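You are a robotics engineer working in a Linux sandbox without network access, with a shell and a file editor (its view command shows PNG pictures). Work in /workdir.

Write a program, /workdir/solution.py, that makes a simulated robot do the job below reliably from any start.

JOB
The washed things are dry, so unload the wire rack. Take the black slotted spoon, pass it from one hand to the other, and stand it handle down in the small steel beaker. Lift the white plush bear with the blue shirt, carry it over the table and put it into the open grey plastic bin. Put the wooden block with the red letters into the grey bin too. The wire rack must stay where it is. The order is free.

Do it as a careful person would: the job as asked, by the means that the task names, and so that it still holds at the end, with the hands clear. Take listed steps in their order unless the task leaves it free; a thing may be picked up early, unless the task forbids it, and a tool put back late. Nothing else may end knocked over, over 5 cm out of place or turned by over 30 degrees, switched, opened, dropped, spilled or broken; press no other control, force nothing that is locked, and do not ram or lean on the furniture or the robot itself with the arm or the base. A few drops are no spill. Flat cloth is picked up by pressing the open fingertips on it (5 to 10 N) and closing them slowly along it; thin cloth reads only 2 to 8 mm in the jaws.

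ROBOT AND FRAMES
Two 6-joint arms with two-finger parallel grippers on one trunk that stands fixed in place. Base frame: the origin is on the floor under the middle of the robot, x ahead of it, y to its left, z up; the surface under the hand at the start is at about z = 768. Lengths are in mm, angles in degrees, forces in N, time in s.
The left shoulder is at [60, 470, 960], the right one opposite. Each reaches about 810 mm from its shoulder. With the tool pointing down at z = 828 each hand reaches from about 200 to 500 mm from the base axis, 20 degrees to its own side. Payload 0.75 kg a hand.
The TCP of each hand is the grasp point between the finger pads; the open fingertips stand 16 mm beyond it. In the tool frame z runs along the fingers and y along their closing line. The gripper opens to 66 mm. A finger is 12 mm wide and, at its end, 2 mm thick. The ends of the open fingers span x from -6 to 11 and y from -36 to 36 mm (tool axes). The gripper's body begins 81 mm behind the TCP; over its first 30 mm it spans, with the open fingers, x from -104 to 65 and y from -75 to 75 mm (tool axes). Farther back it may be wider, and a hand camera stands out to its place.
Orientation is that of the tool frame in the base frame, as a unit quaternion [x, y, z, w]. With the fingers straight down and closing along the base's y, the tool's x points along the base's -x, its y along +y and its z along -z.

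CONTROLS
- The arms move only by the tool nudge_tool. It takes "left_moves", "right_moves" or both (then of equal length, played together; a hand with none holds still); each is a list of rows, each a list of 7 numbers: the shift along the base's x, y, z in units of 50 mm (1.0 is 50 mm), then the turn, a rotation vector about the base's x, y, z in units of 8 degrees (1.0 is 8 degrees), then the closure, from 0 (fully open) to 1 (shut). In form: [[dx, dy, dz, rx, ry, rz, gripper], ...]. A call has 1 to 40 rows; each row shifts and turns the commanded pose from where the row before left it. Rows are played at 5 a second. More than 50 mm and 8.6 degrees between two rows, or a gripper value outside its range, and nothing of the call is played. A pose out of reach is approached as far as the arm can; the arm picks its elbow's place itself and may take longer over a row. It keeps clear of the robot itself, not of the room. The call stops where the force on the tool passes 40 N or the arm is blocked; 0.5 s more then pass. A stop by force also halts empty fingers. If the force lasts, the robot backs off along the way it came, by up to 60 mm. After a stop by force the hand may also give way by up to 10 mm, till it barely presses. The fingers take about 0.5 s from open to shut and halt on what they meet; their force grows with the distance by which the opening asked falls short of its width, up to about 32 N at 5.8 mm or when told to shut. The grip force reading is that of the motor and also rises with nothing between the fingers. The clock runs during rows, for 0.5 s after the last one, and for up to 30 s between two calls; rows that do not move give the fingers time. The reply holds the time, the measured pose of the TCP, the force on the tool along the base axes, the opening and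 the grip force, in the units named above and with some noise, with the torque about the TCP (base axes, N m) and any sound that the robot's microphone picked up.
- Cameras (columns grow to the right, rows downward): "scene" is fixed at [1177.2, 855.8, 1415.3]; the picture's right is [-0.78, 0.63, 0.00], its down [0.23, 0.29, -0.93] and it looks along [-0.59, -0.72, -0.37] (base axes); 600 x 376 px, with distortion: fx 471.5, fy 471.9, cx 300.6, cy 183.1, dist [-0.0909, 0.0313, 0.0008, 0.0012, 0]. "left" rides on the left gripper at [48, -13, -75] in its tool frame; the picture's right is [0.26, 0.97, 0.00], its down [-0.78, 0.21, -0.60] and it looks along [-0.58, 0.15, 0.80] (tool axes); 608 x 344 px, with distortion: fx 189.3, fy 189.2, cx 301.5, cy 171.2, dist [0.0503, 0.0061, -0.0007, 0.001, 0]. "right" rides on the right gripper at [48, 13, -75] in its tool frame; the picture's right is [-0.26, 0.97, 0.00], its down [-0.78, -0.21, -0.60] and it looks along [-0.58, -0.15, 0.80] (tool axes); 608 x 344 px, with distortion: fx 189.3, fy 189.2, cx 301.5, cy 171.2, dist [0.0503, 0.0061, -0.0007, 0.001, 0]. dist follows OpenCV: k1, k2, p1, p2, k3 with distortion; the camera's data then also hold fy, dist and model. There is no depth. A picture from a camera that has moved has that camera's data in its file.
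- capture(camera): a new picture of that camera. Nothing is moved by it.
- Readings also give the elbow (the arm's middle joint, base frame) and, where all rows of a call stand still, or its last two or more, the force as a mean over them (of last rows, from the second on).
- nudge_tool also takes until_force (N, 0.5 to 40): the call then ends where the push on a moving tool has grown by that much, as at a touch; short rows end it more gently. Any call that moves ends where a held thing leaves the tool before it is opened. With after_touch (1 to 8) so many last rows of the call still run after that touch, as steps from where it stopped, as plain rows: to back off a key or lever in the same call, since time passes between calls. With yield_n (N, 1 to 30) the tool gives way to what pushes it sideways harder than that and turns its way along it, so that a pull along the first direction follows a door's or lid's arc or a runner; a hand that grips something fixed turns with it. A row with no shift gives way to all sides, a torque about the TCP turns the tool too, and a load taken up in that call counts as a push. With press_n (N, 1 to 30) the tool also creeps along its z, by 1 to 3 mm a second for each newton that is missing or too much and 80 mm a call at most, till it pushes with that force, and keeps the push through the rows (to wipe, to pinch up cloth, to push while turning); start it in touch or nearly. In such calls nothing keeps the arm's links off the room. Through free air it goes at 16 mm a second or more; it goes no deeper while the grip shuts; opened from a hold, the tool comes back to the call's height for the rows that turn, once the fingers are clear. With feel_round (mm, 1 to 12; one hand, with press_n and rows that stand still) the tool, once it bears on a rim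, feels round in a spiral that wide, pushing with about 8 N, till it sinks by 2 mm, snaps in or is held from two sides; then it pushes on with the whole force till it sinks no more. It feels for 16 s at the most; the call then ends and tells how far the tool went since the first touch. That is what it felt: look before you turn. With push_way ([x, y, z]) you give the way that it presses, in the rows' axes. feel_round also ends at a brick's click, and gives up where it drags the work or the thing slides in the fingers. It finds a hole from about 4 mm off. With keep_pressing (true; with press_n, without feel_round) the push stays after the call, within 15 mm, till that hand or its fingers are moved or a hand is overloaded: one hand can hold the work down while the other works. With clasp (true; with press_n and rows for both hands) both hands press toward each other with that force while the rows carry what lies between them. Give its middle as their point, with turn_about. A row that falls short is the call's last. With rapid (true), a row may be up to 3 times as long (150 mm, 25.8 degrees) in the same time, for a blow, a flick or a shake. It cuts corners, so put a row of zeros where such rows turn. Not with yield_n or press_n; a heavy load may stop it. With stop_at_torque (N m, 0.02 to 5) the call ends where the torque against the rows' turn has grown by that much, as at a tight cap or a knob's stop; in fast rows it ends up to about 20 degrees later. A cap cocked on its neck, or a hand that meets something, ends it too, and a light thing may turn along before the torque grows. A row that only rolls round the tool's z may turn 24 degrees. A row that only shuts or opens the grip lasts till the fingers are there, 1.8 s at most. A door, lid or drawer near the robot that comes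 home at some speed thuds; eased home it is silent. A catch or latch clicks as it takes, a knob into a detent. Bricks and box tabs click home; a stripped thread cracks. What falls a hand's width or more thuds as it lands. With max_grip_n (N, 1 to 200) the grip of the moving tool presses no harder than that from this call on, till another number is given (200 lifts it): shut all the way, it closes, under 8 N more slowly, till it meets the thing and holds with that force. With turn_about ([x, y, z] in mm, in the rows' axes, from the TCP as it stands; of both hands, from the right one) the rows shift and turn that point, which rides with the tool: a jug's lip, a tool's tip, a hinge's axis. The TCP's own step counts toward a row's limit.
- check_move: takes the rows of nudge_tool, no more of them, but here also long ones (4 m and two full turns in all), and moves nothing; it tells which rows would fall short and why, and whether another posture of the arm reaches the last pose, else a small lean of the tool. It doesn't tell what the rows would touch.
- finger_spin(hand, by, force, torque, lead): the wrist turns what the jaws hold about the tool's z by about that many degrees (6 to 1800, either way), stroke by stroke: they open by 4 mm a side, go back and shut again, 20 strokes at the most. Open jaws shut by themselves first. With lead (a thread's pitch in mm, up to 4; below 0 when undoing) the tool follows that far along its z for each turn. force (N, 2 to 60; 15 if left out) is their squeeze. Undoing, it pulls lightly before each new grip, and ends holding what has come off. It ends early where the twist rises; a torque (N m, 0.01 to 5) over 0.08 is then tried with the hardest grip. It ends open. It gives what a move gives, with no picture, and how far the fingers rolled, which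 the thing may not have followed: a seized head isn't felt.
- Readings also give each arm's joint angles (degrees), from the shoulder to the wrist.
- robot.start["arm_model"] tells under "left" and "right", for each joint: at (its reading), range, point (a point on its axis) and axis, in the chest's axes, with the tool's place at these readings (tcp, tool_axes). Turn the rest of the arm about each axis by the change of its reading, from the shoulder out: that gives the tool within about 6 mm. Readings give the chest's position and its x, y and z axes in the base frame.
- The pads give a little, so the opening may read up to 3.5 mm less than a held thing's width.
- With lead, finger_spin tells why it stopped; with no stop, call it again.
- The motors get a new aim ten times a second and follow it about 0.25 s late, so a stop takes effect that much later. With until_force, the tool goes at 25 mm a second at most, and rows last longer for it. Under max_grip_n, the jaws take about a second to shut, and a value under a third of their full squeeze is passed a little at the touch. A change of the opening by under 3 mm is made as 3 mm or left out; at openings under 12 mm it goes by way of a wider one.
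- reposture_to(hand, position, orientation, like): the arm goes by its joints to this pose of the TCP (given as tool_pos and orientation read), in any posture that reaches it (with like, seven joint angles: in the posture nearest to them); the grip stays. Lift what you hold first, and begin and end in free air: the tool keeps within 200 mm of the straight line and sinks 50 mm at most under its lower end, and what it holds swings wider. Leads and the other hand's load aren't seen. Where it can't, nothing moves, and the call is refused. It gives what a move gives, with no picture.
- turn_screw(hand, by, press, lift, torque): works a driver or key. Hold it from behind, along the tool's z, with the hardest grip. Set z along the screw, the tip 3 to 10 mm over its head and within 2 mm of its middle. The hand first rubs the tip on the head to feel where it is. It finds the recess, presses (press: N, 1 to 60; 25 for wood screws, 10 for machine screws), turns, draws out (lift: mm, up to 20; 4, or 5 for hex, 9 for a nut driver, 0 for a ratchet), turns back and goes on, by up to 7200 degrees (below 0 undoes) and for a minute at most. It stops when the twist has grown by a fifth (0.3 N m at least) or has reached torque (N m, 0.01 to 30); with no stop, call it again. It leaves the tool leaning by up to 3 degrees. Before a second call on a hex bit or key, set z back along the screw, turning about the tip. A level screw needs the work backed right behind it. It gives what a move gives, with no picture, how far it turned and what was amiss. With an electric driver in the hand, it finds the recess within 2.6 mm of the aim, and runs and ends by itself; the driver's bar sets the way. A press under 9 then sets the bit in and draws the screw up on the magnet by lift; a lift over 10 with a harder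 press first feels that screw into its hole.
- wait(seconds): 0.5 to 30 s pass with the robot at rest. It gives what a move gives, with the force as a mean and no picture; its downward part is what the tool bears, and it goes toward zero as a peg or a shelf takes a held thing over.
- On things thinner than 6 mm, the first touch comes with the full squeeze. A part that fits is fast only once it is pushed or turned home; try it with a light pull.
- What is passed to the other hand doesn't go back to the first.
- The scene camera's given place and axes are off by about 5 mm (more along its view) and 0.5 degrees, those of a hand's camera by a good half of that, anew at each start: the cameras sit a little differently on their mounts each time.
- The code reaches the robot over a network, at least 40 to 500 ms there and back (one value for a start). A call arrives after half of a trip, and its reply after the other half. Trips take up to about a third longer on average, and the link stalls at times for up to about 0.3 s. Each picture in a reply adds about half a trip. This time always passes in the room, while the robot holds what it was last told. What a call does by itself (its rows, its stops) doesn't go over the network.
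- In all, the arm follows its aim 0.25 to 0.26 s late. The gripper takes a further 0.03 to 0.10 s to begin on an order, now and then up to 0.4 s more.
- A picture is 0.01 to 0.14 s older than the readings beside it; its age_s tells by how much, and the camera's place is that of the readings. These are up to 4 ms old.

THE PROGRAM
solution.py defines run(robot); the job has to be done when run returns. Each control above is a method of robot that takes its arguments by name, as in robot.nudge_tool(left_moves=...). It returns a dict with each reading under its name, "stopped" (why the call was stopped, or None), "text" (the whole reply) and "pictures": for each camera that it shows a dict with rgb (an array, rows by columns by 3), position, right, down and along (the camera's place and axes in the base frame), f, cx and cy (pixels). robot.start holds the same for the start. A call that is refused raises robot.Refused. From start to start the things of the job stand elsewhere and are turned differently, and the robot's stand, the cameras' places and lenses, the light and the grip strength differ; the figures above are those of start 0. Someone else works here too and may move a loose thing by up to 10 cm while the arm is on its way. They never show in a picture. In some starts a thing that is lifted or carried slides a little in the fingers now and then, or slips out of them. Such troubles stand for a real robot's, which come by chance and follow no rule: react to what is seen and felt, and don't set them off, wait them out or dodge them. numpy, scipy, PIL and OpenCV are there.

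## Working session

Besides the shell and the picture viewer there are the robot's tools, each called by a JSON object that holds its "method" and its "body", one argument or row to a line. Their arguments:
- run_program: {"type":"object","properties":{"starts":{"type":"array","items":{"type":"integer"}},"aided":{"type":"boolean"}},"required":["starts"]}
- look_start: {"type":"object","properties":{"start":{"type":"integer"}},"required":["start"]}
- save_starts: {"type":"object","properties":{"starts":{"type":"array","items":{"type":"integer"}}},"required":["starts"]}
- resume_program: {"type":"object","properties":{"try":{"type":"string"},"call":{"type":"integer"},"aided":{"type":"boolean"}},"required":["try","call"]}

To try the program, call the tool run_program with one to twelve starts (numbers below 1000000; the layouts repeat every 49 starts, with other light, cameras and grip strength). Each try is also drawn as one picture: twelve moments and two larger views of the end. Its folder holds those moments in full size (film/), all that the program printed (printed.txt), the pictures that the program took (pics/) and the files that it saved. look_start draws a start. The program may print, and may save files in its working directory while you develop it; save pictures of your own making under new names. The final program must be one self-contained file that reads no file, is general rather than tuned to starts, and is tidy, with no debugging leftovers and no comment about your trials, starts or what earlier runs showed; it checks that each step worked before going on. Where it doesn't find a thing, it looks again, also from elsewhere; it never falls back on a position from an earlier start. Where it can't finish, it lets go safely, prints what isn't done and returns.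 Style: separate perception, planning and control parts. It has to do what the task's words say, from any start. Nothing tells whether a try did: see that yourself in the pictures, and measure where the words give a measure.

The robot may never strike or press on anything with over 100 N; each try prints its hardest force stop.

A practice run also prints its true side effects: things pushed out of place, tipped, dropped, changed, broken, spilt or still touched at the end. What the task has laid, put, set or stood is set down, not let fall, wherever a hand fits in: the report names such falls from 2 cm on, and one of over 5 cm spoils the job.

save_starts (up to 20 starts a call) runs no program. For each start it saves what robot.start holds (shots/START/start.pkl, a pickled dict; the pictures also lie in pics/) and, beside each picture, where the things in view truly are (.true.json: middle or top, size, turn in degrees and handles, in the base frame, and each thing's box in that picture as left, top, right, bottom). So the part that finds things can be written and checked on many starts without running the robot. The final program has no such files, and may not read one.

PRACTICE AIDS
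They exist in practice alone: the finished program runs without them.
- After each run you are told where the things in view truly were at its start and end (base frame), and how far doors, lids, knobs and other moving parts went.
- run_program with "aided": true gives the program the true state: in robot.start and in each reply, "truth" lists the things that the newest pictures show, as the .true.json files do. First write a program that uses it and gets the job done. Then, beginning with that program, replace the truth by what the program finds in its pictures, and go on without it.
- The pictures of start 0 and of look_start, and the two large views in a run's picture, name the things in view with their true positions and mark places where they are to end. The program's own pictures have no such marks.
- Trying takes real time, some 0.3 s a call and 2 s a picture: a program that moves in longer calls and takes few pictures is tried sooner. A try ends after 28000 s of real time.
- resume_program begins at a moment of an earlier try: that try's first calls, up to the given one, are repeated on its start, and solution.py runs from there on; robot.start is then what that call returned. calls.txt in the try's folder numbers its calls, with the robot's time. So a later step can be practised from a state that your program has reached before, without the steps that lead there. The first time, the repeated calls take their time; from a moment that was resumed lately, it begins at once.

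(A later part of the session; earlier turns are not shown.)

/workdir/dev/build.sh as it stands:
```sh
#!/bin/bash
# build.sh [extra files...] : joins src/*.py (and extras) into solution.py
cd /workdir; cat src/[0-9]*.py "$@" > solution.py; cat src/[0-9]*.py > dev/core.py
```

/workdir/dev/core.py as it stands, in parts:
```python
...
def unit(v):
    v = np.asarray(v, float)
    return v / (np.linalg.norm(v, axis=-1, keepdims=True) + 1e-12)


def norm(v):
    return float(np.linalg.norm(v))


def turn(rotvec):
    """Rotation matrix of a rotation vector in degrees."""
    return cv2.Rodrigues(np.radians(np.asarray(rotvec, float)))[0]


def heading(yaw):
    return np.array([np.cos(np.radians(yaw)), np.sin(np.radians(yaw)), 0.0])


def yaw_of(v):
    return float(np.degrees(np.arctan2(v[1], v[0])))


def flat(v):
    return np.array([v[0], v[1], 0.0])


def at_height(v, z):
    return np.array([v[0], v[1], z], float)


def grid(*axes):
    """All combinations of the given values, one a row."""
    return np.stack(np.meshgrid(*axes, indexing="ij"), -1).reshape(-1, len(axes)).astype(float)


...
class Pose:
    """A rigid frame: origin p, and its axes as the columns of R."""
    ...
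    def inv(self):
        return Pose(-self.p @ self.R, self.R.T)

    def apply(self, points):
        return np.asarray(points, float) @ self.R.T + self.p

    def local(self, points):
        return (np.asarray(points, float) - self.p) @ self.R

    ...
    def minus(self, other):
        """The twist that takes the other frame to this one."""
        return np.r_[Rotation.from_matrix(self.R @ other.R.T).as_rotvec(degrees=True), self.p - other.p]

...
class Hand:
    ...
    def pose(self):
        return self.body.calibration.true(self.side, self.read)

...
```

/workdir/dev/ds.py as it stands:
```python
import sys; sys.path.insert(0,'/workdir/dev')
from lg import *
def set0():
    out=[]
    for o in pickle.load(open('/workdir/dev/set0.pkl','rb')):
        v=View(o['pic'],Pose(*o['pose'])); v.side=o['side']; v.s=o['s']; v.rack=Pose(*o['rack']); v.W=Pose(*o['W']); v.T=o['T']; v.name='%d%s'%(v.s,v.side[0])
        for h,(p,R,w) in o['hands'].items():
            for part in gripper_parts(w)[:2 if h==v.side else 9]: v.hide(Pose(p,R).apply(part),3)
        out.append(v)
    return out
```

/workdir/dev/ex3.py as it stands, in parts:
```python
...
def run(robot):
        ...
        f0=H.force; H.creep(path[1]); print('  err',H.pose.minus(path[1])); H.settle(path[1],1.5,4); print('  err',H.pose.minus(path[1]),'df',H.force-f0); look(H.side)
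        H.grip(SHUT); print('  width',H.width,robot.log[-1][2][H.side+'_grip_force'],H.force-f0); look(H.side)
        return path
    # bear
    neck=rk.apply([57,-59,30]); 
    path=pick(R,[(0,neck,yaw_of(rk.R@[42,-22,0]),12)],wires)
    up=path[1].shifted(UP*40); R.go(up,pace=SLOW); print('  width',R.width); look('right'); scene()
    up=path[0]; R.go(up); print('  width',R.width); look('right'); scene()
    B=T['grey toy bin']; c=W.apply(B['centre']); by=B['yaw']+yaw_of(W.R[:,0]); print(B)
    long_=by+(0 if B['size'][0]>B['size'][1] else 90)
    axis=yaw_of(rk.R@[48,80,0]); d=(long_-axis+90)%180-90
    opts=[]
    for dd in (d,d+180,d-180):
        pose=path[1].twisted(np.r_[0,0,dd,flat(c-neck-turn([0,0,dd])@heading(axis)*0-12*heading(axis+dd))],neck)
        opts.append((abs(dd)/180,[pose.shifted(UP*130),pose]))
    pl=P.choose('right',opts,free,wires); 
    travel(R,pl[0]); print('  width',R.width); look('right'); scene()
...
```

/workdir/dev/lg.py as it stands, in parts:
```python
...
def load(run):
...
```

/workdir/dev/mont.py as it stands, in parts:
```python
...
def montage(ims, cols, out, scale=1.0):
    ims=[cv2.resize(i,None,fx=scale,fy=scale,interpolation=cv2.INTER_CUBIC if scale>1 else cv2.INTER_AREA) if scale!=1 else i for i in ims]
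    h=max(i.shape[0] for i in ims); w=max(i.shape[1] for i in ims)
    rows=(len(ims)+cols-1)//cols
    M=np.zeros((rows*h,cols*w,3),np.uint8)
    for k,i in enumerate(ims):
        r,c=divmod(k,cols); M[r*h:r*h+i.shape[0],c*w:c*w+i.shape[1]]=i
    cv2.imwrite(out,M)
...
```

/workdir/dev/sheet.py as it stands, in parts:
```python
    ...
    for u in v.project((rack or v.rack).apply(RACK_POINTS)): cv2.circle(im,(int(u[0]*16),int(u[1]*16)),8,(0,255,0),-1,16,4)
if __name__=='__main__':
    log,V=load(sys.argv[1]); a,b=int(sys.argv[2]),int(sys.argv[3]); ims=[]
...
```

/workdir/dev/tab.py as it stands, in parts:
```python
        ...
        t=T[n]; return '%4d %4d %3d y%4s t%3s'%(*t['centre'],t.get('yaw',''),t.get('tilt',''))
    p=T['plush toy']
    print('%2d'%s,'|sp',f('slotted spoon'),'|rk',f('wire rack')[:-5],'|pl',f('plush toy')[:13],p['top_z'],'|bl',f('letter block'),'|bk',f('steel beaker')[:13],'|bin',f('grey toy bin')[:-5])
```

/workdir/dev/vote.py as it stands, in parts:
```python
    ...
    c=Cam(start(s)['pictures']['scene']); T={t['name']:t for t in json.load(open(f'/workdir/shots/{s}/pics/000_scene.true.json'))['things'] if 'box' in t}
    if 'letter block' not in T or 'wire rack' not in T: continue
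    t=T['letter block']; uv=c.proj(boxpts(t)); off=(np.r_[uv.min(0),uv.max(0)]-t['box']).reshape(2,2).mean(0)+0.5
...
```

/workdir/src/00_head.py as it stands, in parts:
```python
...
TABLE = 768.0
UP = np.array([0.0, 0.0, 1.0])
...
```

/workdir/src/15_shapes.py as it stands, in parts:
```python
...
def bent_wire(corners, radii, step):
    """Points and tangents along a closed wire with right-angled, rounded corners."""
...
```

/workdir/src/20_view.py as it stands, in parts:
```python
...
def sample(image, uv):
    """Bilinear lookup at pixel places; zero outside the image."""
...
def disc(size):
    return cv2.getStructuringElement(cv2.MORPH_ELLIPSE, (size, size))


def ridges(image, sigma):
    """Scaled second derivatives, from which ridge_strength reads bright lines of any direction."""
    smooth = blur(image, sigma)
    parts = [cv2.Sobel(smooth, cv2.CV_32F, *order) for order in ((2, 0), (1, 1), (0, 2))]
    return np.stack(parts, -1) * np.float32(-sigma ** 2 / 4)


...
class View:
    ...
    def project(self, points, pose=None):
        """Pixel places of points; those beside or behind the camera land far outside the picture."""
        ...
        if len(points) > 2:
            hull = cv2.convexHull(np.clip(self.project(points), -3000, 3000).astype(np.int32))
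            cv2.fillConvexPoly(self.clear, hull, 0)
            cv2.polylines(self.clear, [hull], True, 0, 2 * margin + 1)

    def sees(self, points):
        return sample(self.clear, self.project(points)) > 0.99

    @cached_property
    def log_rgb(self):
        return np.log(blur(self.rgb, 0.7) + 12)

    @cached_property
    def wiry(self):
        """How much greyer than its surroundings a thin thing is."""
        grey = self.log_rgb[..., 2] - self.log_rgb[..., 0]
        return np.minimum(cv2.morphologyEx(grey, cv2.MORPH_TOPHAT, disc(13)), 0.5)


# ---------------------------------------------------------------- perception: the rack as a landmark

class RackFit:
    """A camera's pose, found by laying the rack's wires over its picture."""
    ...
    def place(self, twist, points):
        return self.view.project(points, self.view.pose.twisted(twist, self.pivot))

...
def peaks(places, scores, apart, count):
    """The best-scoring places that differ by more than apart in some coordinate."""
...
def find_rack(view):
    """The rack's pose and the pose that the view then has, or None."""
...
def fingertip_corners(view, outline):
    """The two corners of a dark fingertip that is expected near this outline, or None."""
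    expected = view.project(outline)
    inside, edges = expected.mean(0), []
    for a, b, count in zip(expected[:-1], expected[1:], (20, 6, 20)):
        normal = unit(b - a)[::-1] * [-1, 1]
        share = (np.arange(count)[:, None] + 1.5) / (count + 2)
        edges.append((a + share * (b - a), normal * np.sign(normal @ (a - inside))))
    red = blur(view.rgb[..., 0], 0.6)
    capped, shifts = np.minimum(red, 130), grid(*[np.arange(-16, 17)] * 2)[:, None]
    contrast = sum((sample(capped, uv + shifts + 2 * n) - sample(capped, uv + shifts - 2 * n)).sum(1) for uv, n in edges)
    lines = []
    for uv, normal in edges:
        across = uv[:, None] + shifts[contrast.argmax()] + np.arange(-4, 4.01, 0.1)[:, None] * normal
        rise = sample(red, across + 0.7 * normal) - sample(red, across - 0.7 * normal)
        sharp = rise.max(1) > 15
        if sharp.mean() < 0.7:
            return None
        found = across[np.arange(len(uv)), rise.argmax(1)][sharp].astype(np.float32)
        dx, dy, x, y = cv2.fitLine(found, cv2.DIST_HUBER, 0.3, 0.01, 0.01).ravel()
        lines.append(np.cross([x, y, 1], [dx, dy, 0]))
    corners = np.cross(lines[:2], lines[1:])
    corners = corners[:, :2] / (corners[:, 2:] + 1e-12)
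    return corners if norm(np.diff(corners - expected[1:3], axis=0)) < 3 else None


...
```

View /workdir/view/a.png

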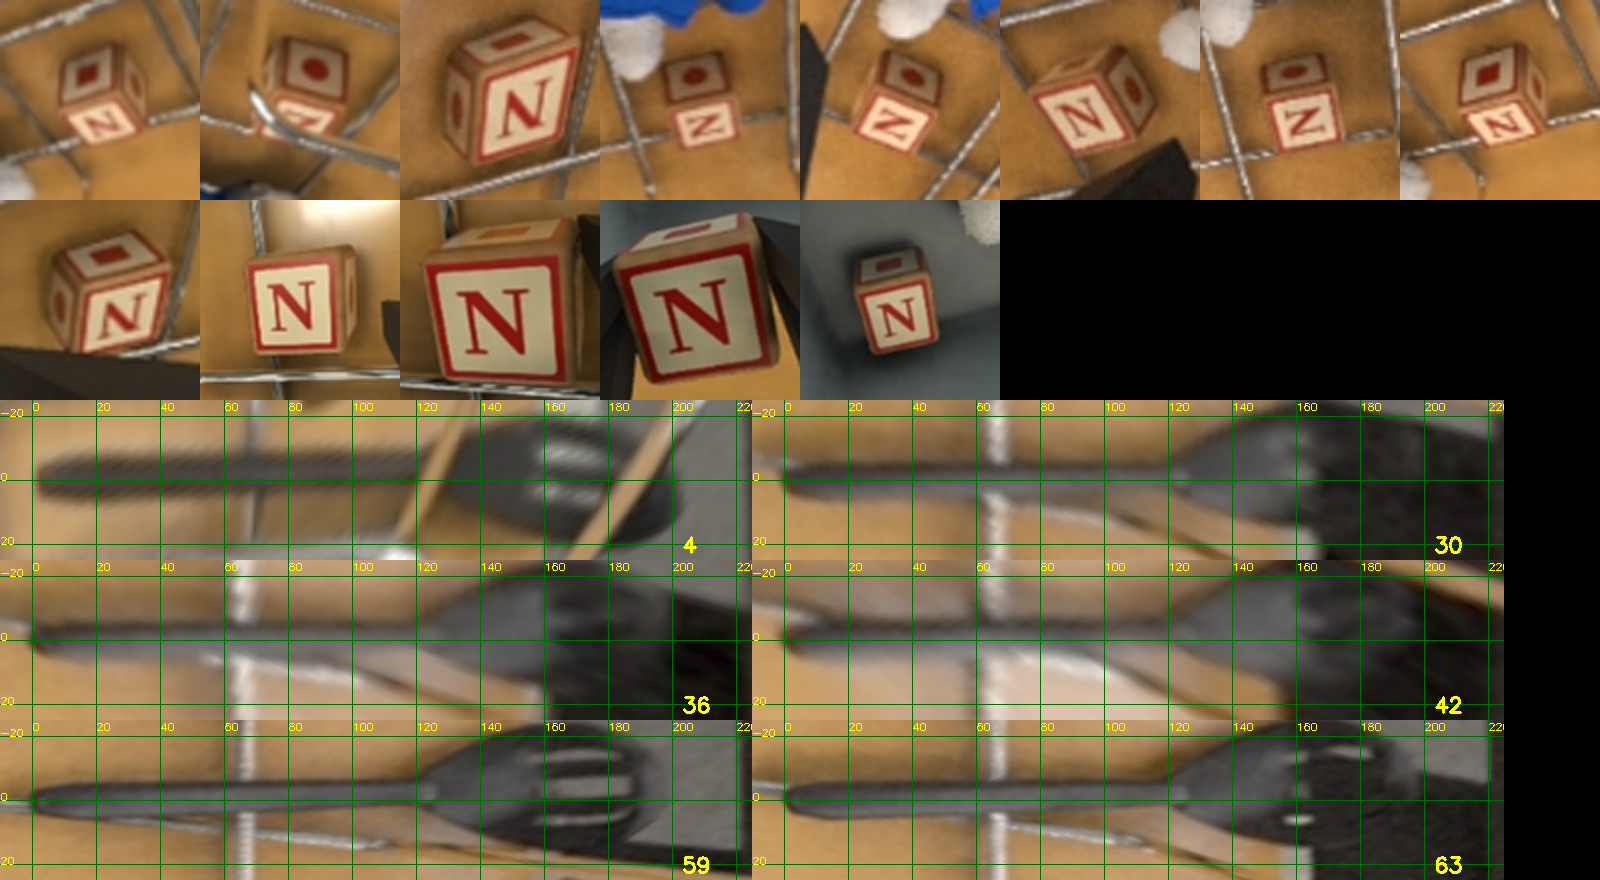

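```bash
cd /workdir && python - <<'E'
s=open('src/20_view.py').read()
s=s.replace('''def ridges(image, sigma):''','''def ramp(value, zero, one):
    return np.clip((value - zero) / (one - zero), 0, 1)


def ridges(image, sigma):''')
s=s.replace('''    @cached_property
    def wiry(self):''','''    @cached_property
    def looks(self):
        """For each pixel, from 0 to 1, how it differs from the wooden table."""
        red, green, blue = np.moveaxis(self.log_rgb, -1, 0)
        tint = blue - red
        wood = red[(tint < -0.65) & (self.clear > 0)]
        light = red - (np.median(wood) if len(wood) > 500 else np.log(180, dtype=np.float32))
        grey = ramp(tint, -0.7, -0.25) * ramp(tint, 0.6, 0.3)
        return {"grey": ramp(tint, -0.7, -0.2), "blue": ramp(tint, 0.2, 0.8), "red": ramp(red - green, 0.25, 0.8),
                "white": grey * ramp(light, -0.7, -0.25), "dark": grey * ramp(light, -0.2, -0.65)}

    @cached_property
    def wiry(self):''')
open('src/20_view.py','w').write(s)
E
cat > src/25_things.py <<'E'


# ---------------------------------------------------------------- perception: the things

def circle(count):
    return np.array([heading(yaw) for yaw in np.arange(count) * 360 / count])


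def edge(look, points, outward, slack, depth=np.inf, weight=1.0):
    """Probes across an outline: just inside it the picture should have the look, just outside not."""
    return look, points - outward * np.minimum(slack, depth), points + outward * slack, weight


def ball_edge(look, middle, radii, eye, slack, count):
    toward = unit((eye - middle) / radii)
    across = unit(np.cross(toward, [1.0, 0.01, 0.0]))
    ring = circle(count)
    outline = (ring[:, :1] * across + ring[:, 1:2] * np.cross(toward, across)) * radii
    return edge(look, middle + outline, unit(outline), slack, depth=20)


def ball_skin(middle, radii):
    directions = grid(*[np.linspace(-1, 1, 7)] * 3)
    return middle + unit(directions[abs(directions).max(1) == 1]) * radii


class Thing:
    """What is known of a thing beforehand, in its own frame.

    look: how its origin looks. rest: the origin's height over the table. period: the yaw after which it looks the same.
    cell: the steps of a search (mm, degrees). wobble: how far its roll, pitch and height may differ from lying level.
    clearly: the contrast that its outline must have. skin: points on its surface.
    probes(eye, slack): the places on both sides of its outline as it is seen from there.
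    """

    wobble = (0, 0, 0)


class Beaker(Thing):
    """The origin is the middle of its mouth."""
    name, look, rest, period, cell, clearly = "beaker", "dark", 100.0, 0, (7, 0), 0.5
    skin = np.concatenate([26 * circle(18) - UP * depth for depth in range(0, 101, 10)])

    def probes(self, eye, slack):
        ring = circle(20)
        return [edge("dark", 24 * ring, ring, slack + 1), ("dark", 8 * ring[::2], (27 + slack) * ring[::2], 1.0)]


class Bin(Thing):
    """The origin is the middle of its rim; x runs along it."""
    name, look, rest, period, cell, clearly = "bin", "grey", 75.0, 180, (16, 9), 0.45
    rim, along = map(np.array, zip(*bent_wire([(130, 95, 0), (-130, 95, 0), (-130, -95, 0), (130, -95, 0)], [16] * 4, 9)))
    outward = np.cross(along, UP)
    wall = -12 * outward - 75 * UP
    skin = (rim - 3 * outward + np.linspace(0, 1, 8)[:, None, None] * wall).reshape(-1, 3)

    def probes(self, eye, slack):
        rim, outward, wall = self.rim[::2], self.outward[::2], self.wall[::2]
        faces_eye = ((eye - rim) * np.cross(wall, self.along[::2])).sum(-1, keepdims=True) > 0
        sight = unit(eye - rim)
        outward = unit(outward - (outward * sight).sum(-1, keepdims=True) * sight)
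        return [edge("grey", rim + wall * faces_eye, outward, slack)]


class Block(Thing):
    """A cube; each face has a red frame, a pale band and a red sign."""
    name, look, rest, period, cell, clearly = "block", "red", 17.0, 90, (4, 15), 0.2
    wobble = (4, 4, 2)
    corners = grid(*[[-17, 17]] * 3)
    skin = 17 * grid(*[np.linspace(-1, 1, 4)] * 3)
    faces = [turn(rotvec) for rotvec in ([0, 0, 0], [90, 0, 0], [-90, 0, 0], [0, 90, 0], [0, -90, 0])]
    square = np.array([turn(yaw * UP) @ [1, share, 0] for yaw in range(0, 360, 90) for share in (-0.75, 0, 0.75)])

    def probes(self, eye, slack):
        frame, band = (half * self.square + 17 * UP for half in (14.5, 10.8))
        return [("red", frame @ R.T, band @ R.T, np.maximum(unit(eye - 17 * R[:, 2]) @ R[:, 2] - 0.2, 0))
                for R in self.faces]


class Bear(Thing):
    """The origin is in its neck; x runs from the head to the feet."""
    name, look, rest, period, cell, clearly = "bear", None, 34.0, 360, (9, 18), 0.4
    wobble = (0, 6, 5)
    head, head_size = np.array([-33.0, 0, 2]), np.array([35.0, 38, 34])
    shirt, shirt_size = np.array([26.0, 0, 0]), np.array([28.0, 37, 26])
    skin = np.r_[ball_skin(head, head_size + 2), ball_skin([26, 0, 0], [30, 52, 28]), ball_skin([68, 0, 2], [24, 32, 20]),
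                 ball_skin([-62, 32, 0], [14] * 3)[::4], ball_skin([-62, -32, 0], [14] * 3)[::4]]

    def probes(self, eye, slack):
        return [ball_edge("white", self.head, self.head_size, eye, slack + 2, 20),
                ball_edge("blue", self.shirt, self.shirt_size, eye, slack + 7, 20)]


class Spoon(Thing):
    """The origin is on the handle, near the head; x runs toward the head, z stands on its face."""
    name, look, rest, period, cell, clearly = "spoon", "dark", 10.0, 360, (4, 4), 0.4
    wobble = (12, 8, 6)
    end = np.array([-100.0, 0, 0])
    handle = grid(np.arange(-92, 20, 10), [0], [0])
    side = np.array([[24, 5, 0], [33, 10, 1], [43, 15, 2], [54, 18.5, 3], [66, 20.5, 5], [79, 20, 6], [91, 17, 8], [101, 11, 9]])
    head = np.r_[side, [[107, 0, 10]], side[::-1] * [1, -1, 1]]
    outward = unit(np.cross(UP, np.gradient(head, axis=0)))
    skin = np.r_[grid(np.arange(-100, 25, 8), [-5, 5], [-3, 3]), head, head * [1, 0.4, 1] - 3 * UP]

    def probes(self, eye, slack):
        across = unit(np.cross(eye - self.handle, [1.0, 0, 0]))
        return [edge("dark", self.handle + sign * 4.8 * across, sign * across, slack, depth=4.8) for sign in (-1, 1)] + [
            edge("dark", self.head, self.outward, slack, depth=5),
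            edge("dark", self.end[None], np.array([-1.0, 0, 0]), slack + 1, weight=4.0)]


BEAKER, BIN, BLOCK, BEAR, SPOON = Beaker(), Bin(), Block(), Bear(), Spoon()


class Search:
    """Lays a thing's outline over pictures. A guess is a roll, pitch, yaw and shift that act between base and offset."""

    def __init__(self, thing, sights, offset=Pose()):
        self.thing, self.sights, self.offset = thing, sights, offset

    def frames(self, guesses):
        R = Rotation.from_euler("xyz", guesses[:, :3], degrees=True).as_matrix()
        return guesses[:, None, 3:] + (R @ self.offset.p)[:, None], R @ self.offset.R

    def contrast(self, guesses, slack):
        """For each guess, the contrast along the outline and the share of it that is in view, summed over the views."""
        p, R = self.frames(guesses)
        total = shown = 0
        for view, base in self.sights:
            camera = base.inv() @ view.pose
            eye = (camera.p - p) @ R
            reach = np.maximum(slack, 1.2 * np.linalg.norm(eye, axis=-1, keepdims=True) / view.focal[0])
            sums = np.zeros((3, len(guesses)))
            for look, inside, outside, weight in self.thing.probes(eye, reach):
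                inside, outside = (view.project(points @ R.transpose(0, 2, 1) + p, camera) for points in (inside, outside))
                seen = sample(view.clear, inside) * sample(view.clear, outside)
                step = sample(view.looks[look], inside) - sample(view.looks[look], outside)
                sums += (weight * np.array([seen * step, seen, np.ones_like(seen)])).sum(-1)
            total, shown = (total, shown) + sums[:2] / (sums[2] + 1e-9)
        return total, shown

    def best(self, seeds, steps, spread):
        """Climb from the best seeds; spread tells how far each part of a guess is likely to lie from zero."""
        def score(guesses, slack):
            chunks = np.array_split(guesses, len(guesses) // 4000 + 1)
            return np.concatenate([self.contrast(chunk, slack)[0] for chunk in chunks]) - 0.01 * (
                (guesses / np.maximum(spread, 1e-6)) ** 2).sum(1)

        rng, coarse = np.random.default_rng(0), 0.8 * max(steps[3:])
        guesses = np.array(peaks(seeds, score(seeds, coarse), apart=2.5 * np.maximum(steps, 1), count=10))
        for scale in np.repeat(0.75 ** np.arange(8), 2):
            noise = rng.normal(size=(len(guesses), 20, 6)) * steps * scale
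            trials = guesses[:, None] + np.concatenate([noise, -noise], 1)
            scores = score(trials.reshape(-1, 6), coarse * scale).reshape(len(guesses), -1)
            guesses = np.take_along_axis(trials, np.argsort(-scores)[:, :5, None], 1).mean(1)
        best = guesses[[score(guesses, 1.5).argmax()]]
        (total,), (shown,) = self.contrast(best, 1.5)
        (p,), (R,) = self.frames(best)
        return Sighting(Pose(p[0], R), total / max(shown, 0.3), shown, self.thing.clearly)


class Sighting:
    def __init__(self, pose, contrast, shown, needed):
        self.pose, self.contrast, self.shown = pose, contrast, shown
        self.good = contrast > needed and shown > 0.35


def find(thing, views, near, radius):
    """The best match for a thing that lies on the table within the radius of a place."""
    base, (step, yaw_step) = Pose(at_height(near, TABLE + thing.rest)), thing.cell
    places = grid(*[np.arange(-radius, radius + 1, step)] * 2, [0])
    places = places[np.linalg.norm(places, axis=1) <= radius]
    likely = sum(sample(cv2.dilate(view.looks[thing.look or "blue"], disc(3 if thing.look else 15)) * view.clear, view.project(base.apply(places)))
                 for view in views)
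    places = places[np.argsort(-likely)[:max(30, (likely > 0.5).sum())]]
    yaws = np.arange(0, thing.period, yaw_step) if thing.period else [0]
    seeds = np.concatenate([np.c_[np.tile([0, 0, yaw], (len(places), 1)), places] for yaw in yaws])
    roll, pitch, height = thing.wobble
    found = Search(thing, [(view, base) for view in views]).best(
        seeds, np.array([roll / 2, pitch / 2, yaw_step / 1.5, step / 1.2, step / 1.2, height / 2]),
        np.array([roll, pitch, np.inf, np.inf, np.inf, height]))
    found.pose = base @ found.pose
    return found
E
dev/build.sh; cat > dev/t_find.py <<'E'
import sys; sys.path.insert(0,'/workdir/dev')
from ds import *
def true_pose(th,T,W):
    n={'beaker':'steel beaker','bin':'grey toy bin','block':'letter block','spoon':'slotted spoon','bear':'plush toy'}[th.name]
    if n not in T: return None
    t=T[n]; c=np.array(t['centre'])
    if th is BEAR:
        k=np.array(t['corners']); ax=unit(flat(k[:2].mean(0)-k[2:].mean(0))); return W@Pose(c+ax*5,turn([0,0,yaw_of(ax)]))
    if th is SPOON: return W@Pose(c+4*heading(t['yaw']+90),turn([0,0,t['yaw']-90]))
    if th is not BLOCK: c[2]=TABLE+th.rest
    return W@Pose(c,turn([0,0,t['yaw']]))
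def draw(im,v,th,pose,col=(0,255,0)):
    eye=pose.local(v.pose.p)[None,None]
    for look,i,o,w in th.probes(eye,np.full((1,1,1),1.5)):
        if np.max(w)<=0: continue
        for u in v.project(pose.apply(((i+o)/2 if th is not BLOCK else i).reshape(-1,3))): cv2.circle(im,(int(u[0]*16),int(u[1]*16)),10,col,-1,16,4)
def err(th,f,t):
    dy=yaw_of(f.R[:,0])-yaw_of(t.R[:,0]); dy=(dy+th.period/2)%th.period-th.period/2 if th.period else 0
    return np.r_[f.p-t.p,dy]
if __name__=='__main__':
    S=set0(); th={t.name:t for t in (BEAKER,BIN,BLOCK,BEAR,SPOON)}[sys.argv[1]]; sides=sys.argv[2]; rad=float(sys.argv[3]); rng=np.random.default_rng(1); ims=[]; E=[]; t0=time.time()
    for v in S:
        if v.side[0] not in sides: continue
        t=true_pose(th,v.T,v.W)
        if t is None: continue
        shown=Search(th,[(v,t)]).contrast(np.zeros((1,6)),1.5)[1][0]
        f=find(th,[v],t.p+rng.uniform(-.5,.5,3)*rad,rad); e=err(th,f.pose,t); ok=norm(e[:2])<25 and abs(e[3])<20
        E.append([shown,f.good,ok,f.contrast,*e])
        if (f.good and not ok) or (shown>.6 and not f.good):
            print(v.name,'%.2f %.2f %.2f'%(shown,f.shown,f.contrast),f.good,e)
            im=cv2.cvtColor(v.rgb,4).copy(); draw(im,v,th,f.pose); draw(im,v,th,t,(255,0,255)); cv2.putText(im,v.name,(3,338),0,.5,(0,255,255)); ims.append(im)
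    E=np.array(E); g=(E[:,1]>0)&(E[:,2]>0); np.set_printoptions(precision=2)
    print(th.name,len(E),'visible',(E[:,0]>.6).sum(),'good',g.sum(),'false',((E[:,1]>0)&(E[:,2]==0)).sum(),'contrast',np.percentile(E[g,3],[5,50,95]),'wrong',np.percentile(E[E[:,2]==0,3],[50,90,100]) if (E[:,2]==0).any() else '','err',E[g,4:].mean(0),E[g,4:].std(0),'time %.2f'%((time.time()-t0)/len(E)))
    if ims: montage(ims[:9],3,'/workdir/view/a.png')
E
export OMP_NUM_THREADS=1; (python dev/t_find.py beaker s 300 | tail -8; python dev/t_find.py beaker lr 200 | tail -8; python dev/t_find.py bin s 300|tail -8;  python dev/t_find.py bin r 200|tail -8) > /tmp/o1 & (python dev/t_find.py block lr 150|tail -8; python dev/t_find.py bear lr 150|tail -8; python dev/t_find.py spoon lr 130|tail -8) > /tmp/o2; wait; cat /tmp/o1 /tmp/o2
```

```text
Traceback (most recent call last):
  File "/workdir/dev/t_find.py", line 27, in <module>
    f=find(th,[v],t.p+rng.uniform(-.5,.5,3)*rad,rad); e=err(th,f.pose,t); ok=norm(e[:2])<25 and abs(e[3])<20
  File "/workdir/dev/core.py", line 693, in find
    found = Search(thing, [(view, base) for view in views]).best(
  File "/workdir/dev/core.py", line 664, in best
    guesses = np.array(peaks(seeds, score(seeds, coarse), apart=2.5 * np.maximum(steps, 1), count=10))
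                                    ~~~~~^^^^^^^^^^^^^^^
  File "/workdir/dev/core.py", line 660, in score
    return np.concatenate([self.contrast(chunk, slack)[0] for chunk in chunks]) - 0.01 * (
                           ~~~~~~~~~~~~~^^^^^^^^^^^^^^
  File "/workdir/dev/core.py", line 653, in contrast
    total, shown = (total, shown) + sums[:2] / (sums[2] + 1e-9)
                   ~~~~~~~~~~~~~~~^~~~~~~~~~~~~~~~~~~~~~~~~~~~~
ValueError: operands could not be broadcast together with shapes (2,) (2,180) 
Traceback (most recent call last):
  File "/workdir/dev/t_find.py", line 27, in <module>
    f=find(th,[v],t.p+rng.uniform(-.5,.5,3)*rad,rad); e=err(th,f.pose,t); ok=norm(e[:2])<25 and abs(e[3])<20
  File "/workdir/dev/core.py", line 693, in find
    found = Search(thing, [(view, base) for view in views]).best(
  File "/workdir/dev/core.py", line 664, in best
    guesses = np.array(peaks(seeds, score(seeds, coarse), apart=2.5 * np.maximum(steps, 1), count=10))
                                    ~~~~~^^^^^^^^^^^^^^^
  File "/workdir/dev/core.py", line 660, in score
    return np.concatenate([self.contrast(chunk, slack)[0] for chunk in chunks]) - 0.01 * (
                           ~~~~~~~~~~~~~^^^^^^^^^^^^^^
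  File "/workdir/dev/core.py", line 653, in contrast
    total, shown = (total, shown) + sums[:2] / (sums[2] + 1e-9)
                   ~~~~~~~~~~~~~~~^~~~~~~~~~~~~~~~~~~~~~~~~~~~~
ValueError: operands could not be broadcast together with shapes (2,) (2,2754) 
Traceback (most recent call last):
  File "/workdir/dev/t_find.py", line 27, in <module>
    f=find(th,[v],t.p+rng.uniform(-.5,.5,3)*rad,rad); e=err(th,f.pose,t); ok=norm(e[:2])<25 and abs(e[3])<20
  File "/workdir/dev/core.py", line 693, in find
    found = Search(thing, [(view, base) for view in views]).best(
  File "/workdir/dev/core.py", line 664, in best
    guesses = np.array(peaks(seeds, score(seeds, coarse), apart=2.5 * np.maximum(steps, 1), count=10))
                                    ~~~~~^^^^^^^^^^^^^^^
  File "/workdir/dev/core.py", line 660, in score
    return np.concatenate([self.contrast(chunk, slack)[0] for chunk in chunks]) - 0.01 * (
                           ~~~~~~~~~~~~~^^^^^^^^^^^^^^
  File "/workdir/dev/core.py", line 653, in contrast
    total, shown = (total, shown) + sums[:2] / (sums[2] + 1e-9)
                   ~~~~~~~~~~~~~~~^~~~~~~~~~~~~~~~~~~~~~~~~~~~~
ValueError: operands could not be broadcast together with shapes (2,) (2,30) 
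Traceback (most recent call last):
  File "/workdir/dev/t_find.py", line 27, in <module>
    f=find(th,[v],t.p+rng.uniform(-.5,.5,3)*rad,rad); e=err(th,f.pose,t); ok=norm(e[:2])<25 and abs(e[3])<20
  File "/workdir/dev/core.py", line 693, in find
    found = Search(thing, [(view, base) for view in views]).best(
  File "/workdir/dev/core.py", line 664, in best
    guesses = np.array(peaks(seeds, score(seeds, coarse), apart=2.5 * np.maximum(steps, 1), count=10))
                                    ~~~~~^^^^^^^^^^^^^^^
  File "/workdir/dev/core.py", line 660, in score
    return np.concatenate([self.contrast(chunk, slack)[0] for chunk in chunks]) - 0.01 * (
                           ~~~~~~~~~~~~~^^^^^^^^^^^^^^
  File "/workdir/dev/core.py", line 653, in contrast
    total, shown = (total, shown) + sums[:2] / (sums[2] + 1e-9)
                   ~~~~~~~~~~~~~~~^~~~~~~~~~~~~~~~~~~~~~~~~~~~~
ValueError: operands could not be broadcast together with shapes (2,) (2,1200) 
Traceback (most recent call last):
  File "/workdir/dev/t_find.py", line 27, in <module>
    f=find(th,[v],t.p+rng.uniform(-.5,.5,3)*rad,rad); e=err(th,f.pose,t); ok=norm(e[:2])<25 and abs(e[3])<20
  File "/workdir/dev/core.py", line 693, in find
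    found = Search(thing, [(view, base) for view in views]).best(
  File "/workdir/dev/core.py", line 664, in best
    guesses = np.array(peaks(seeds, score(seeds, coarse), apart=2.5 * np.maximum(steps, 1), count=10))
                                    ~~~~~^^^^^^^^^^^^^^^
  File "/workdir/dev/core.py", line 660, in score
    return np.concatenate([self.contrast(chunk, slack)[0] for chunk in chunks]) - 0.01 * (
                           ~~~~~~~~~~~~~^^^^^^^^^^^^^^
  File "/workdir/dev/core.py", line 653, in contrast
    total, shown = (total, shown) + sums[:2] / (sums[2] + 1e-9)
                   ~~~~~~~~~~~~~~~^~~~~~~~~~~~~~~~~~~~~~~~~~~~~
ValueError: operands could not be broadcast together with shapes (2,) (2,3465) 
Traceback (most recent call last):
  File "/workdir/dev/t_find.py", line 27, in <module>
    f=find(th,[v],t.p+rng.uniform(-.5,.5,3)*rad,rad); e=err(th,f.pose,t); ok=norm(e[:2])<25 and abs(e[3])<20
  File "/workdir/dev/core.py", line 693, in find
    found = Search(thing, [(view, base) for view in views]).best(
  File "/workdir/dev/core.py", line 664, in best
    guesses = np.array(peaks(seeds, score(seeds, coarse), apart=2.5 * np.maximum(steps, 1), count=10))
                                    ~~~~~^^^^^^^^^^^^^^^
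  File "/workdir/dev/core.py", line 660, in score
    return np.concatenate([self.contrast(chunk, slack)[0] for chunk in chunks]) - 0.01 * (
                           ~~~~~~~~~~~~~^^^^^^^^^^^^^^
  File "/workdir/dev/core.py", line 653, in contrast
    total, shown = (total, shown) + sums[:2] / (sums[2] + 1e-9)
                   ~~~~~~~~~~~~~~~^~~~~~~~~~~~~~~~~~~~~~~~~~~~~
ValueError: operands could not be broadcast together with shapes (2,) (2,3900) 
Traceback (most recent call last):
  File "/workdir/dev/t_find.py", line 27, in <module>
    f=find(th,[v],t.p+rng.uniform(-.5,.5,3)*rad,rad); e=err(th,f.pose,t); ok=norm(e[:2])<25 and abs(e[3])<20
  File "/workdir/dev/core.py", line 693, in find
    found = Search(thing, [(view, base) for view in views]).best(
  File "/workdir/dev/core.py", line 664, in best
    guesses = np.array(peaks(seeds, score(seeds, coarse), apart=2.5 * np.maximum(steps, 1), count=10))
                                    ~~~~~^^^^^^^^^^^^^^^
  File "/workdir/dev/core.py", line 660, in score
    return np.concatenate([self.contrast(chunk, slack)[0] for chunk in chunks]) - 0.01 * (
                           ~~~~~~~~~~~~~^^^^^^^^^^^^^^
  File "/workdir/dev/core.py", line 653, in contrast
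    total, shown = (total, shown) + sums[:2] / (sums[2] + 1e-9)
                   ~~~~~~~~~~~~~~~^~~~~~~~~~~~~~~~~~~~~~~~~~~~~
ValueError: operands could not be broadcast together with shapes (2,) (2,3060) 
```

```bash
cd /workdir && python - <<'E'
s=open('src/25_things.py').read()
s=s.replace("        total = shown = 0\n","        result = np.zeros((2, len(guesses)))\n").replace('''            total, shown = (total, shown) + sums[:2] / (sums[2] + 1e-9)
        return total, shown''','''            result += sums[:2] / (sums[2] + 1e-9)
        return result''')
open('src/25_things.py','w').write(s)
E
dev/build.sh; export OMP_NUM_THREADS=1; (python dev/t_find.py beaker s 300 | tail -8; python dev/t_find.py beaker lr 200 | tail -8; python dev/t_find.py bin s 300|tail -8;  python dev/t_find.py bin r 200|tail -8) > /tmp/o1 2>&1 & (python dev/t_find.py block lr 150|tail -8; python dev/t_find.py bear lr 150|tail -8; python dev/t_find.py spoon lr 130|tail -8) > /tmp/o2 2>&1; wait; cat /tmp/o1 /tmp/o2 | head -70
```

```text
47s 1.00 1.00 0.36 False [ -8.8 -28.2   0.    0. ]
49s 1.00 1.00 0.42 False [-8.1 -7.7  0.   0. ]
50s 1.00 1.00 0.18 False [ 4.  -8.6  0.   0. ]
51s 1.00 1.00 0.48 False [   2.7 -312.6    0.     0. ]
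52s 1.00 1.00 0.40 False [ 67.2 -35.2   0.    0. ]
55s 1.00 1.00 0.48 False [5.1 0.3 0.  0. ]
57s 1.00 1.00 0.39 False [ 79.9 -58.5   0.    0. ]
beaker 60 visible 60 good 28 false 3 contrast [0.53 0.74 0.9 ] wrong [0.44 0.51 0.51] err [0.66 2.5  0.   0.  ] [4.5  4.46 0.   0.  ] time 0.05
20l 0.00 0.52 0.52 True [-201.6   67.9    0.     0. ]
beaker 120 visible 33 good 42 false 1 contrast [0.7  0.9  0.97] wrong [0.06 0.27 0.52] err [-1.53  0.78  0.    0.  ] [1.31 1.77 0.   0.  ] time 0.04
47s 1.00 1.00 0.42 False [ 1.5 -5.6  0.   0.4]
48s 1.00 1.00 0.36 False [ 0.3 -0.3  0.  73.1]
51s 1.00 1.00 0.26 False [-2.8 -4.5  0.   1.6]
52s 1.00 1.00 0.29 False [ 5.4 -5.9  0.  -1.1]
55s 1.00 1.00 0.36 False [-6.1 -7.   0.   0.9]
56s 1.00 1.00 0.36 False [ 0.4 -6.6  0.   1.1]
58s 1.00 1.00 0.42 False [-3.8  1.6  0.   1.2]
bin 46 visible 46 good 20 false 0 contrast [0.46 0.5  0.55] wrong [0.27 0.35 0.36] err [ 2.86 -5.43  0.    0.23] [2.93 3.88 0.   0.58] time 0.27
1r 0.63 0.59 0.64 True [-16.7 -33.5   0.    3.7]
12r 0.84 0.84 0.45 False [2.2 1.9 0.  0.5]
16r 0.57 0.37 0.69 True [-321.3   58.5    0.    63.8]
23r 0.49 0.47 0.58 True [ 18.9 -18.2   0.    0.5]
28r 0.80 0.81 0.43 False [-5.3  0.9  0.  -0.1]
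29r 0.54 0.69 0.49 True [-47.8 -11.4   0.  -89.5]
32r 0.63 0.73 0.48 True [-49.5  -7.5   0.  -89.1]
bin 46 visible 37 good 39 false 5 contrast [0.59 0.7  0.85] wrong [0.58 0.67 0.69] err [ 0.36 -0.64  0.    0.25] [2.15 2.09 0.   0.6 ] time 0.13
52l 1.00 1.00 0.09 False [-19.5   1.    0.   -2.5]
53r 0.73 1.00 0.12 False [-13.7   6.7  -0.4  44.8]
53l 1.00 1.00 0.11 False [-13.    1.6  -0.1  -1.6]
54l 1.00 1.00 0.14 False [-13.1   1.2  -0.4  -1.5]
56l 1.00 1.00 0.10 False [-14.3   0.5  -0.1  -3.7]
57l 1.00 1.00 0.07 False [-11.4   1.   -0.1  -2.4]
58l 1.00 1.00 0.06 False [-12.4   1.1   0.1  -2.1]
block 120 visible 47 good 16 false 0 contrast [0.21 0.3  0.56] wrong [0.04 0.1  0.18] err [ 0.61  0.68 -0.05  1.05] [0.7  0.85 0.45 1.43] time 0.07
21l 0.25 0.72 0.46 True [-45.2 -60.8  -2.2 176.6]
23l 0.12 0.57 0.41 True [-44.5 -60.7  -0.3 178.5]
31l 0.15 0.40 0.60 True [-44.4 -59.8   0.2 176.1]
33l 0.20 0.54 0.52 True [-43.9 -61.7  -1.3 178.3]
41r 0.40 0.63 0.51 True [ -10.5   69.8   -0.3 -130.2]
42l 0.15 0.57 0.42 True [-43.1 -61.3  -1.  180. ]
59l 0.20 0.55 0.53 True [-45.4 -60.6  -1.8 175. ]
bear 120 visible 25 good 57 false 10 contrast [0.62 0.75 0.93] wrong [0.31 0.5  0.6 ] err [-3.2  -3.98  1.73  3.19] [6.31 4.14 1.78 8.2 ] time 0.07
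45r 0.31 0.60 0.44 True [  74.2   12.4   -0.7 -174.7]
45l 0.41 0.58 0.50 True [33.9  2.7 -0.2  0.8]
48r 0.33 0.73 0.49 True [ 89.4  11.6  -1.4 -11.1]
52l 0.41 0.71 0.45 True [109.   12.   -1.1 179.5]
53r 0.40 0.67 0.52 True [55.5  8.1 -3.   5.6]
57l 0.40 0.58 0.51 True [38.7  2.6 -1.   0.7]
59r 0.31 0.53 0.57 True [  76.2    9.3   -1.5 -175.2]
spoon 120 visible 47 good 87 false 26 contrast [0.58 0.74 0.9 ] wrong [0.5  0.57 0.61] err [ 4.47  0.52 -2.19 -0.24] [6.51 1.06 1.15 3.92] time 0.19
```

```bash
cd /workdir && python - <<'E'
import sys; sys.path.insert(0,'/workdir/dev')
from ds import *
for run in ('007_start0','006_start36'):
    log,V=load(run)
    for i,v in enumerate(V[:32 if '7' in run else 16]):
        f=RackFit(v,v.rack,v.hands[v.side][0].p,[1]*3+[4]*3,False)
        s='%d %s z%3.0f seen %3d score %3.0f share %.2f %s'%(i,v.side[0],v.pose.p[2]-TABLE,f.seen,f.score,f.score/max(f.seen,1),f.pose.minus(v.pose))
        if '7' in run and i>9:
            r=find_rack(v)
            if r: g=RackFit(v,r[0],v.hands[v.side][0].p,[1]*3+[4]*3,False); s+='  refound %s share %.2f'%(r[0].minus(v.rack)[2:5],g.score/g.seen)
        print(s)
E
```

```text
0 r z396 seen 337 score 182 share 0.54 [ 0.1 -0.1  0.  -0.4 -0.4 -0.3]
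1 l z335 seen 222 score 167 share 0.75 [ 0.  -0.   0.  -0.1 -0.1  0.2]
2 l z226 seen 354 score 221 share 0.63 [-0.1 -0.1  0.  -0.1  0.1 -0.5]
3 r z265 seen 282 score 192 share 0.68 [-0.   0.1 -0.1  0.6  0.2 -0.1]
4 r z214 seen 248 score 149 share 0.60 [ 0.  0.  0.  0.  0. -0.]
5 r z150 seen 197 score  96 share 0.49 [-0.1  0.  -0.  -0.   0.2  0.3]
6 r z 94 seen 146 score  36 share 0.25 [ 0.1  0.4 -0.3  0.4  0.4 -0.4]
7 r z 92 seen  85 score  48 share 0.56 [-0.  -0.2 -0.2 -0.4  0.5 -0.2]
8 r z112 seen  90 score  48 share 0.53 [-0.1 -0.6  0.  -0.9 -0.1  0.8]
9 r z197 seen 191 score  80 share 0.42 [ 0.1 -0.1 -0.  -0.4 -0.1 -0.2]
10 r z213 seen 179 score  34 share 0.19 [ 1.3 -1.3  0.3 -2.6 -0.6 -2.3]  refound [ -2.7  12.  -25.3] share 0.65
11 r z 93 seen  38 score   3 share 0.09 [-0.  -0.   0.  -1.3  0.6 -0. ]
12 r z207 seen  47 score   8 share 0.16 [-0.5  0.   0.5  0.6 -0.1 -1. ]
13 r z233 seen 225 score  68 share 0.30 [ 0.8  0.2  2.3 -6.   6.2 -1.2]  refound [ -2.8   5.  -24.4] share 0.70
14 r z160 seen 150 score  37 share 0.25 [ 0.9 -0.7  1.5 -8.3  5.5  2.8]  refound [ -3.2   2.6 -28.6] share 0.66
15 r z110 seen 113 score  44 share 0.39 [ 0.1 -0.   0.1 -0.1 -0.1 -0. ]  refound [ -0.6   4.5 121.3] share 0.42
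16 r z111 seen  78 score  57 share 0.73 [ 0.2  0.2  0.1  0.7  2.6 -0.6]
17 r z217 seen 192 score 135 share 0.70 [-0.9 -0.2 -1.  -4.4 10.5  0.8]  refound [ 1.1  3.7 -9.7] share 0.72
18 r z217 seen  62 score  17 share 0.27 [0.5 0.6 0.2 2.3 0.3 1.6]
19 r z100 seen   0 score   0 share 0.00 [0. 0. 0. 0. 0. 0.]
20 r z203 seen  31 score   8 share 0.27 [ 0.3  0.7 -0.2 -0.4  1.4  2. ]
21 r z222 seen 164 score  72 share 0.44 [-0.2  0.4 -0.8 -3.5 10.5  2.4]  refound [  1.    7.8 -13.4] share 0.73
22 r z147 seen 110 score  79 share 0.72 [ 0.6 -0.1 -0.3 -0.1 10.  -0.3]  refound [  0.2   5.3 -12.1] share 0.69
23 r z 97 seen  65 score  15 share 0.23 [ 0.3 -0.  -0.9 -2.1  1.2  0.8]
24 r z 83 seen  57 score  15 share 0.26 [-0.1  0.1 -0.4 -1.3 -0.3  1.4]
25 r z 89 seen  64 score  17 share 0.26 [-1.7  0.  -1.8 -0.   0.3 -0.6]
26 r z247 seen 171 score  40 share 0.23 [-1.9  0.1 -3.  -0.8 -5.9  2. ]  refound [   3.8 -105.8  -24.7] share 0.42
27 r z242 seen 180 score 111 share 0.61 [ 1.5  0.4 -3.5  0.7 16.2  0.8]  refound [  4.    0.7 -18.5] share 0.64
28 l z393 seen 492 score 291 share 0.59 [ 1.8 -1.2 -3.8  8.3 10.1  7.3]  refound [  4.4   6.4 -17.2] share 0.65
29 l z345 seen 403 score 284 share 0.71 [ 0.  -0.4 -4.3 11.8 27.1  0.7]  refound [  4.4   6.4 -17.7] share 0.71
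30 l z359 seen 279 score 183 share 0.66 [ 0.4 -0.3 -4.3  2.2 26.5  5.6]  refound [  4.5   7.8 -15.7] share 0.66
31 l z283 seen 484 score 235 share 0.48 [ 1.9 -1.  -3.7 13.5 13.1  5.9]  refound [  4.5   3.7 -19.9] share 0.63
0 r z409 seen 410 score 223 share 0.54 [ 0.  -0.  -0.  -0.  -0.2 -0.2]
1 l z370 seen 352 score 215 share 0.61 [-0.  -0.  -0.   0.1  0.2 -0.7]
2 l z232 seen 369 score 227 share 0.61 [-0.  -0.   0.  -0.  -0.  -0.1]
3 l z222 seen 432 score 236 share 0.55 [-0.  -0.  -0.   0.   0.  -0.1]
4 r z260 seen 235 score 145 share 0.62 [ 0.  -0.1  0.  -0.5 -0.2 -0.2]
5 r z237 seen 227 score 145 share 0.64 [ 0. -0. -0. -0. -0.  0.]
6 r z236 seen 268 score 147 share 0.55 [ 0.   0.1  0.   0.6 -0.  -0.1]
7 r z250 seen 345 score 194 share 0.56 [-0. -0.  0.  0.  0. -0.]
8 r z257 seen 321 score 188 share 0.58 [ 0.   0.1  0.   0.2 -0.1 -0.1]
9 r z240 seen 328 score 184 share 0.56 [ 0.1  0.  -0.   0.1 -0.3 -0.2]
10 r z223 seen 347 score 182 share 0.53 [-0.  -0.   0.  -0.   0.2  0.2]
11 r z252 seen 261 score 151 share 0.58 [-0.  -0.  -0.  -0.1  0.   0. ]
12 r z252 seen 238 score 136 share 0.57 [ 0.  -0.   0.  -0.1 -0.1  0.1]
13 r z254 seen 260 score 147 share 0.56 [-0.   0.  -0.   0.1  0.1 -0.1]
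14 r z249 seen 258 score 144 share 0.56 [ 0.   0.  -0.   0.1 -0.2 -0.1]
15 r z337 seen   0 score   0 share 0.00 [0. 0. 0. 0. 0. 0.]
```

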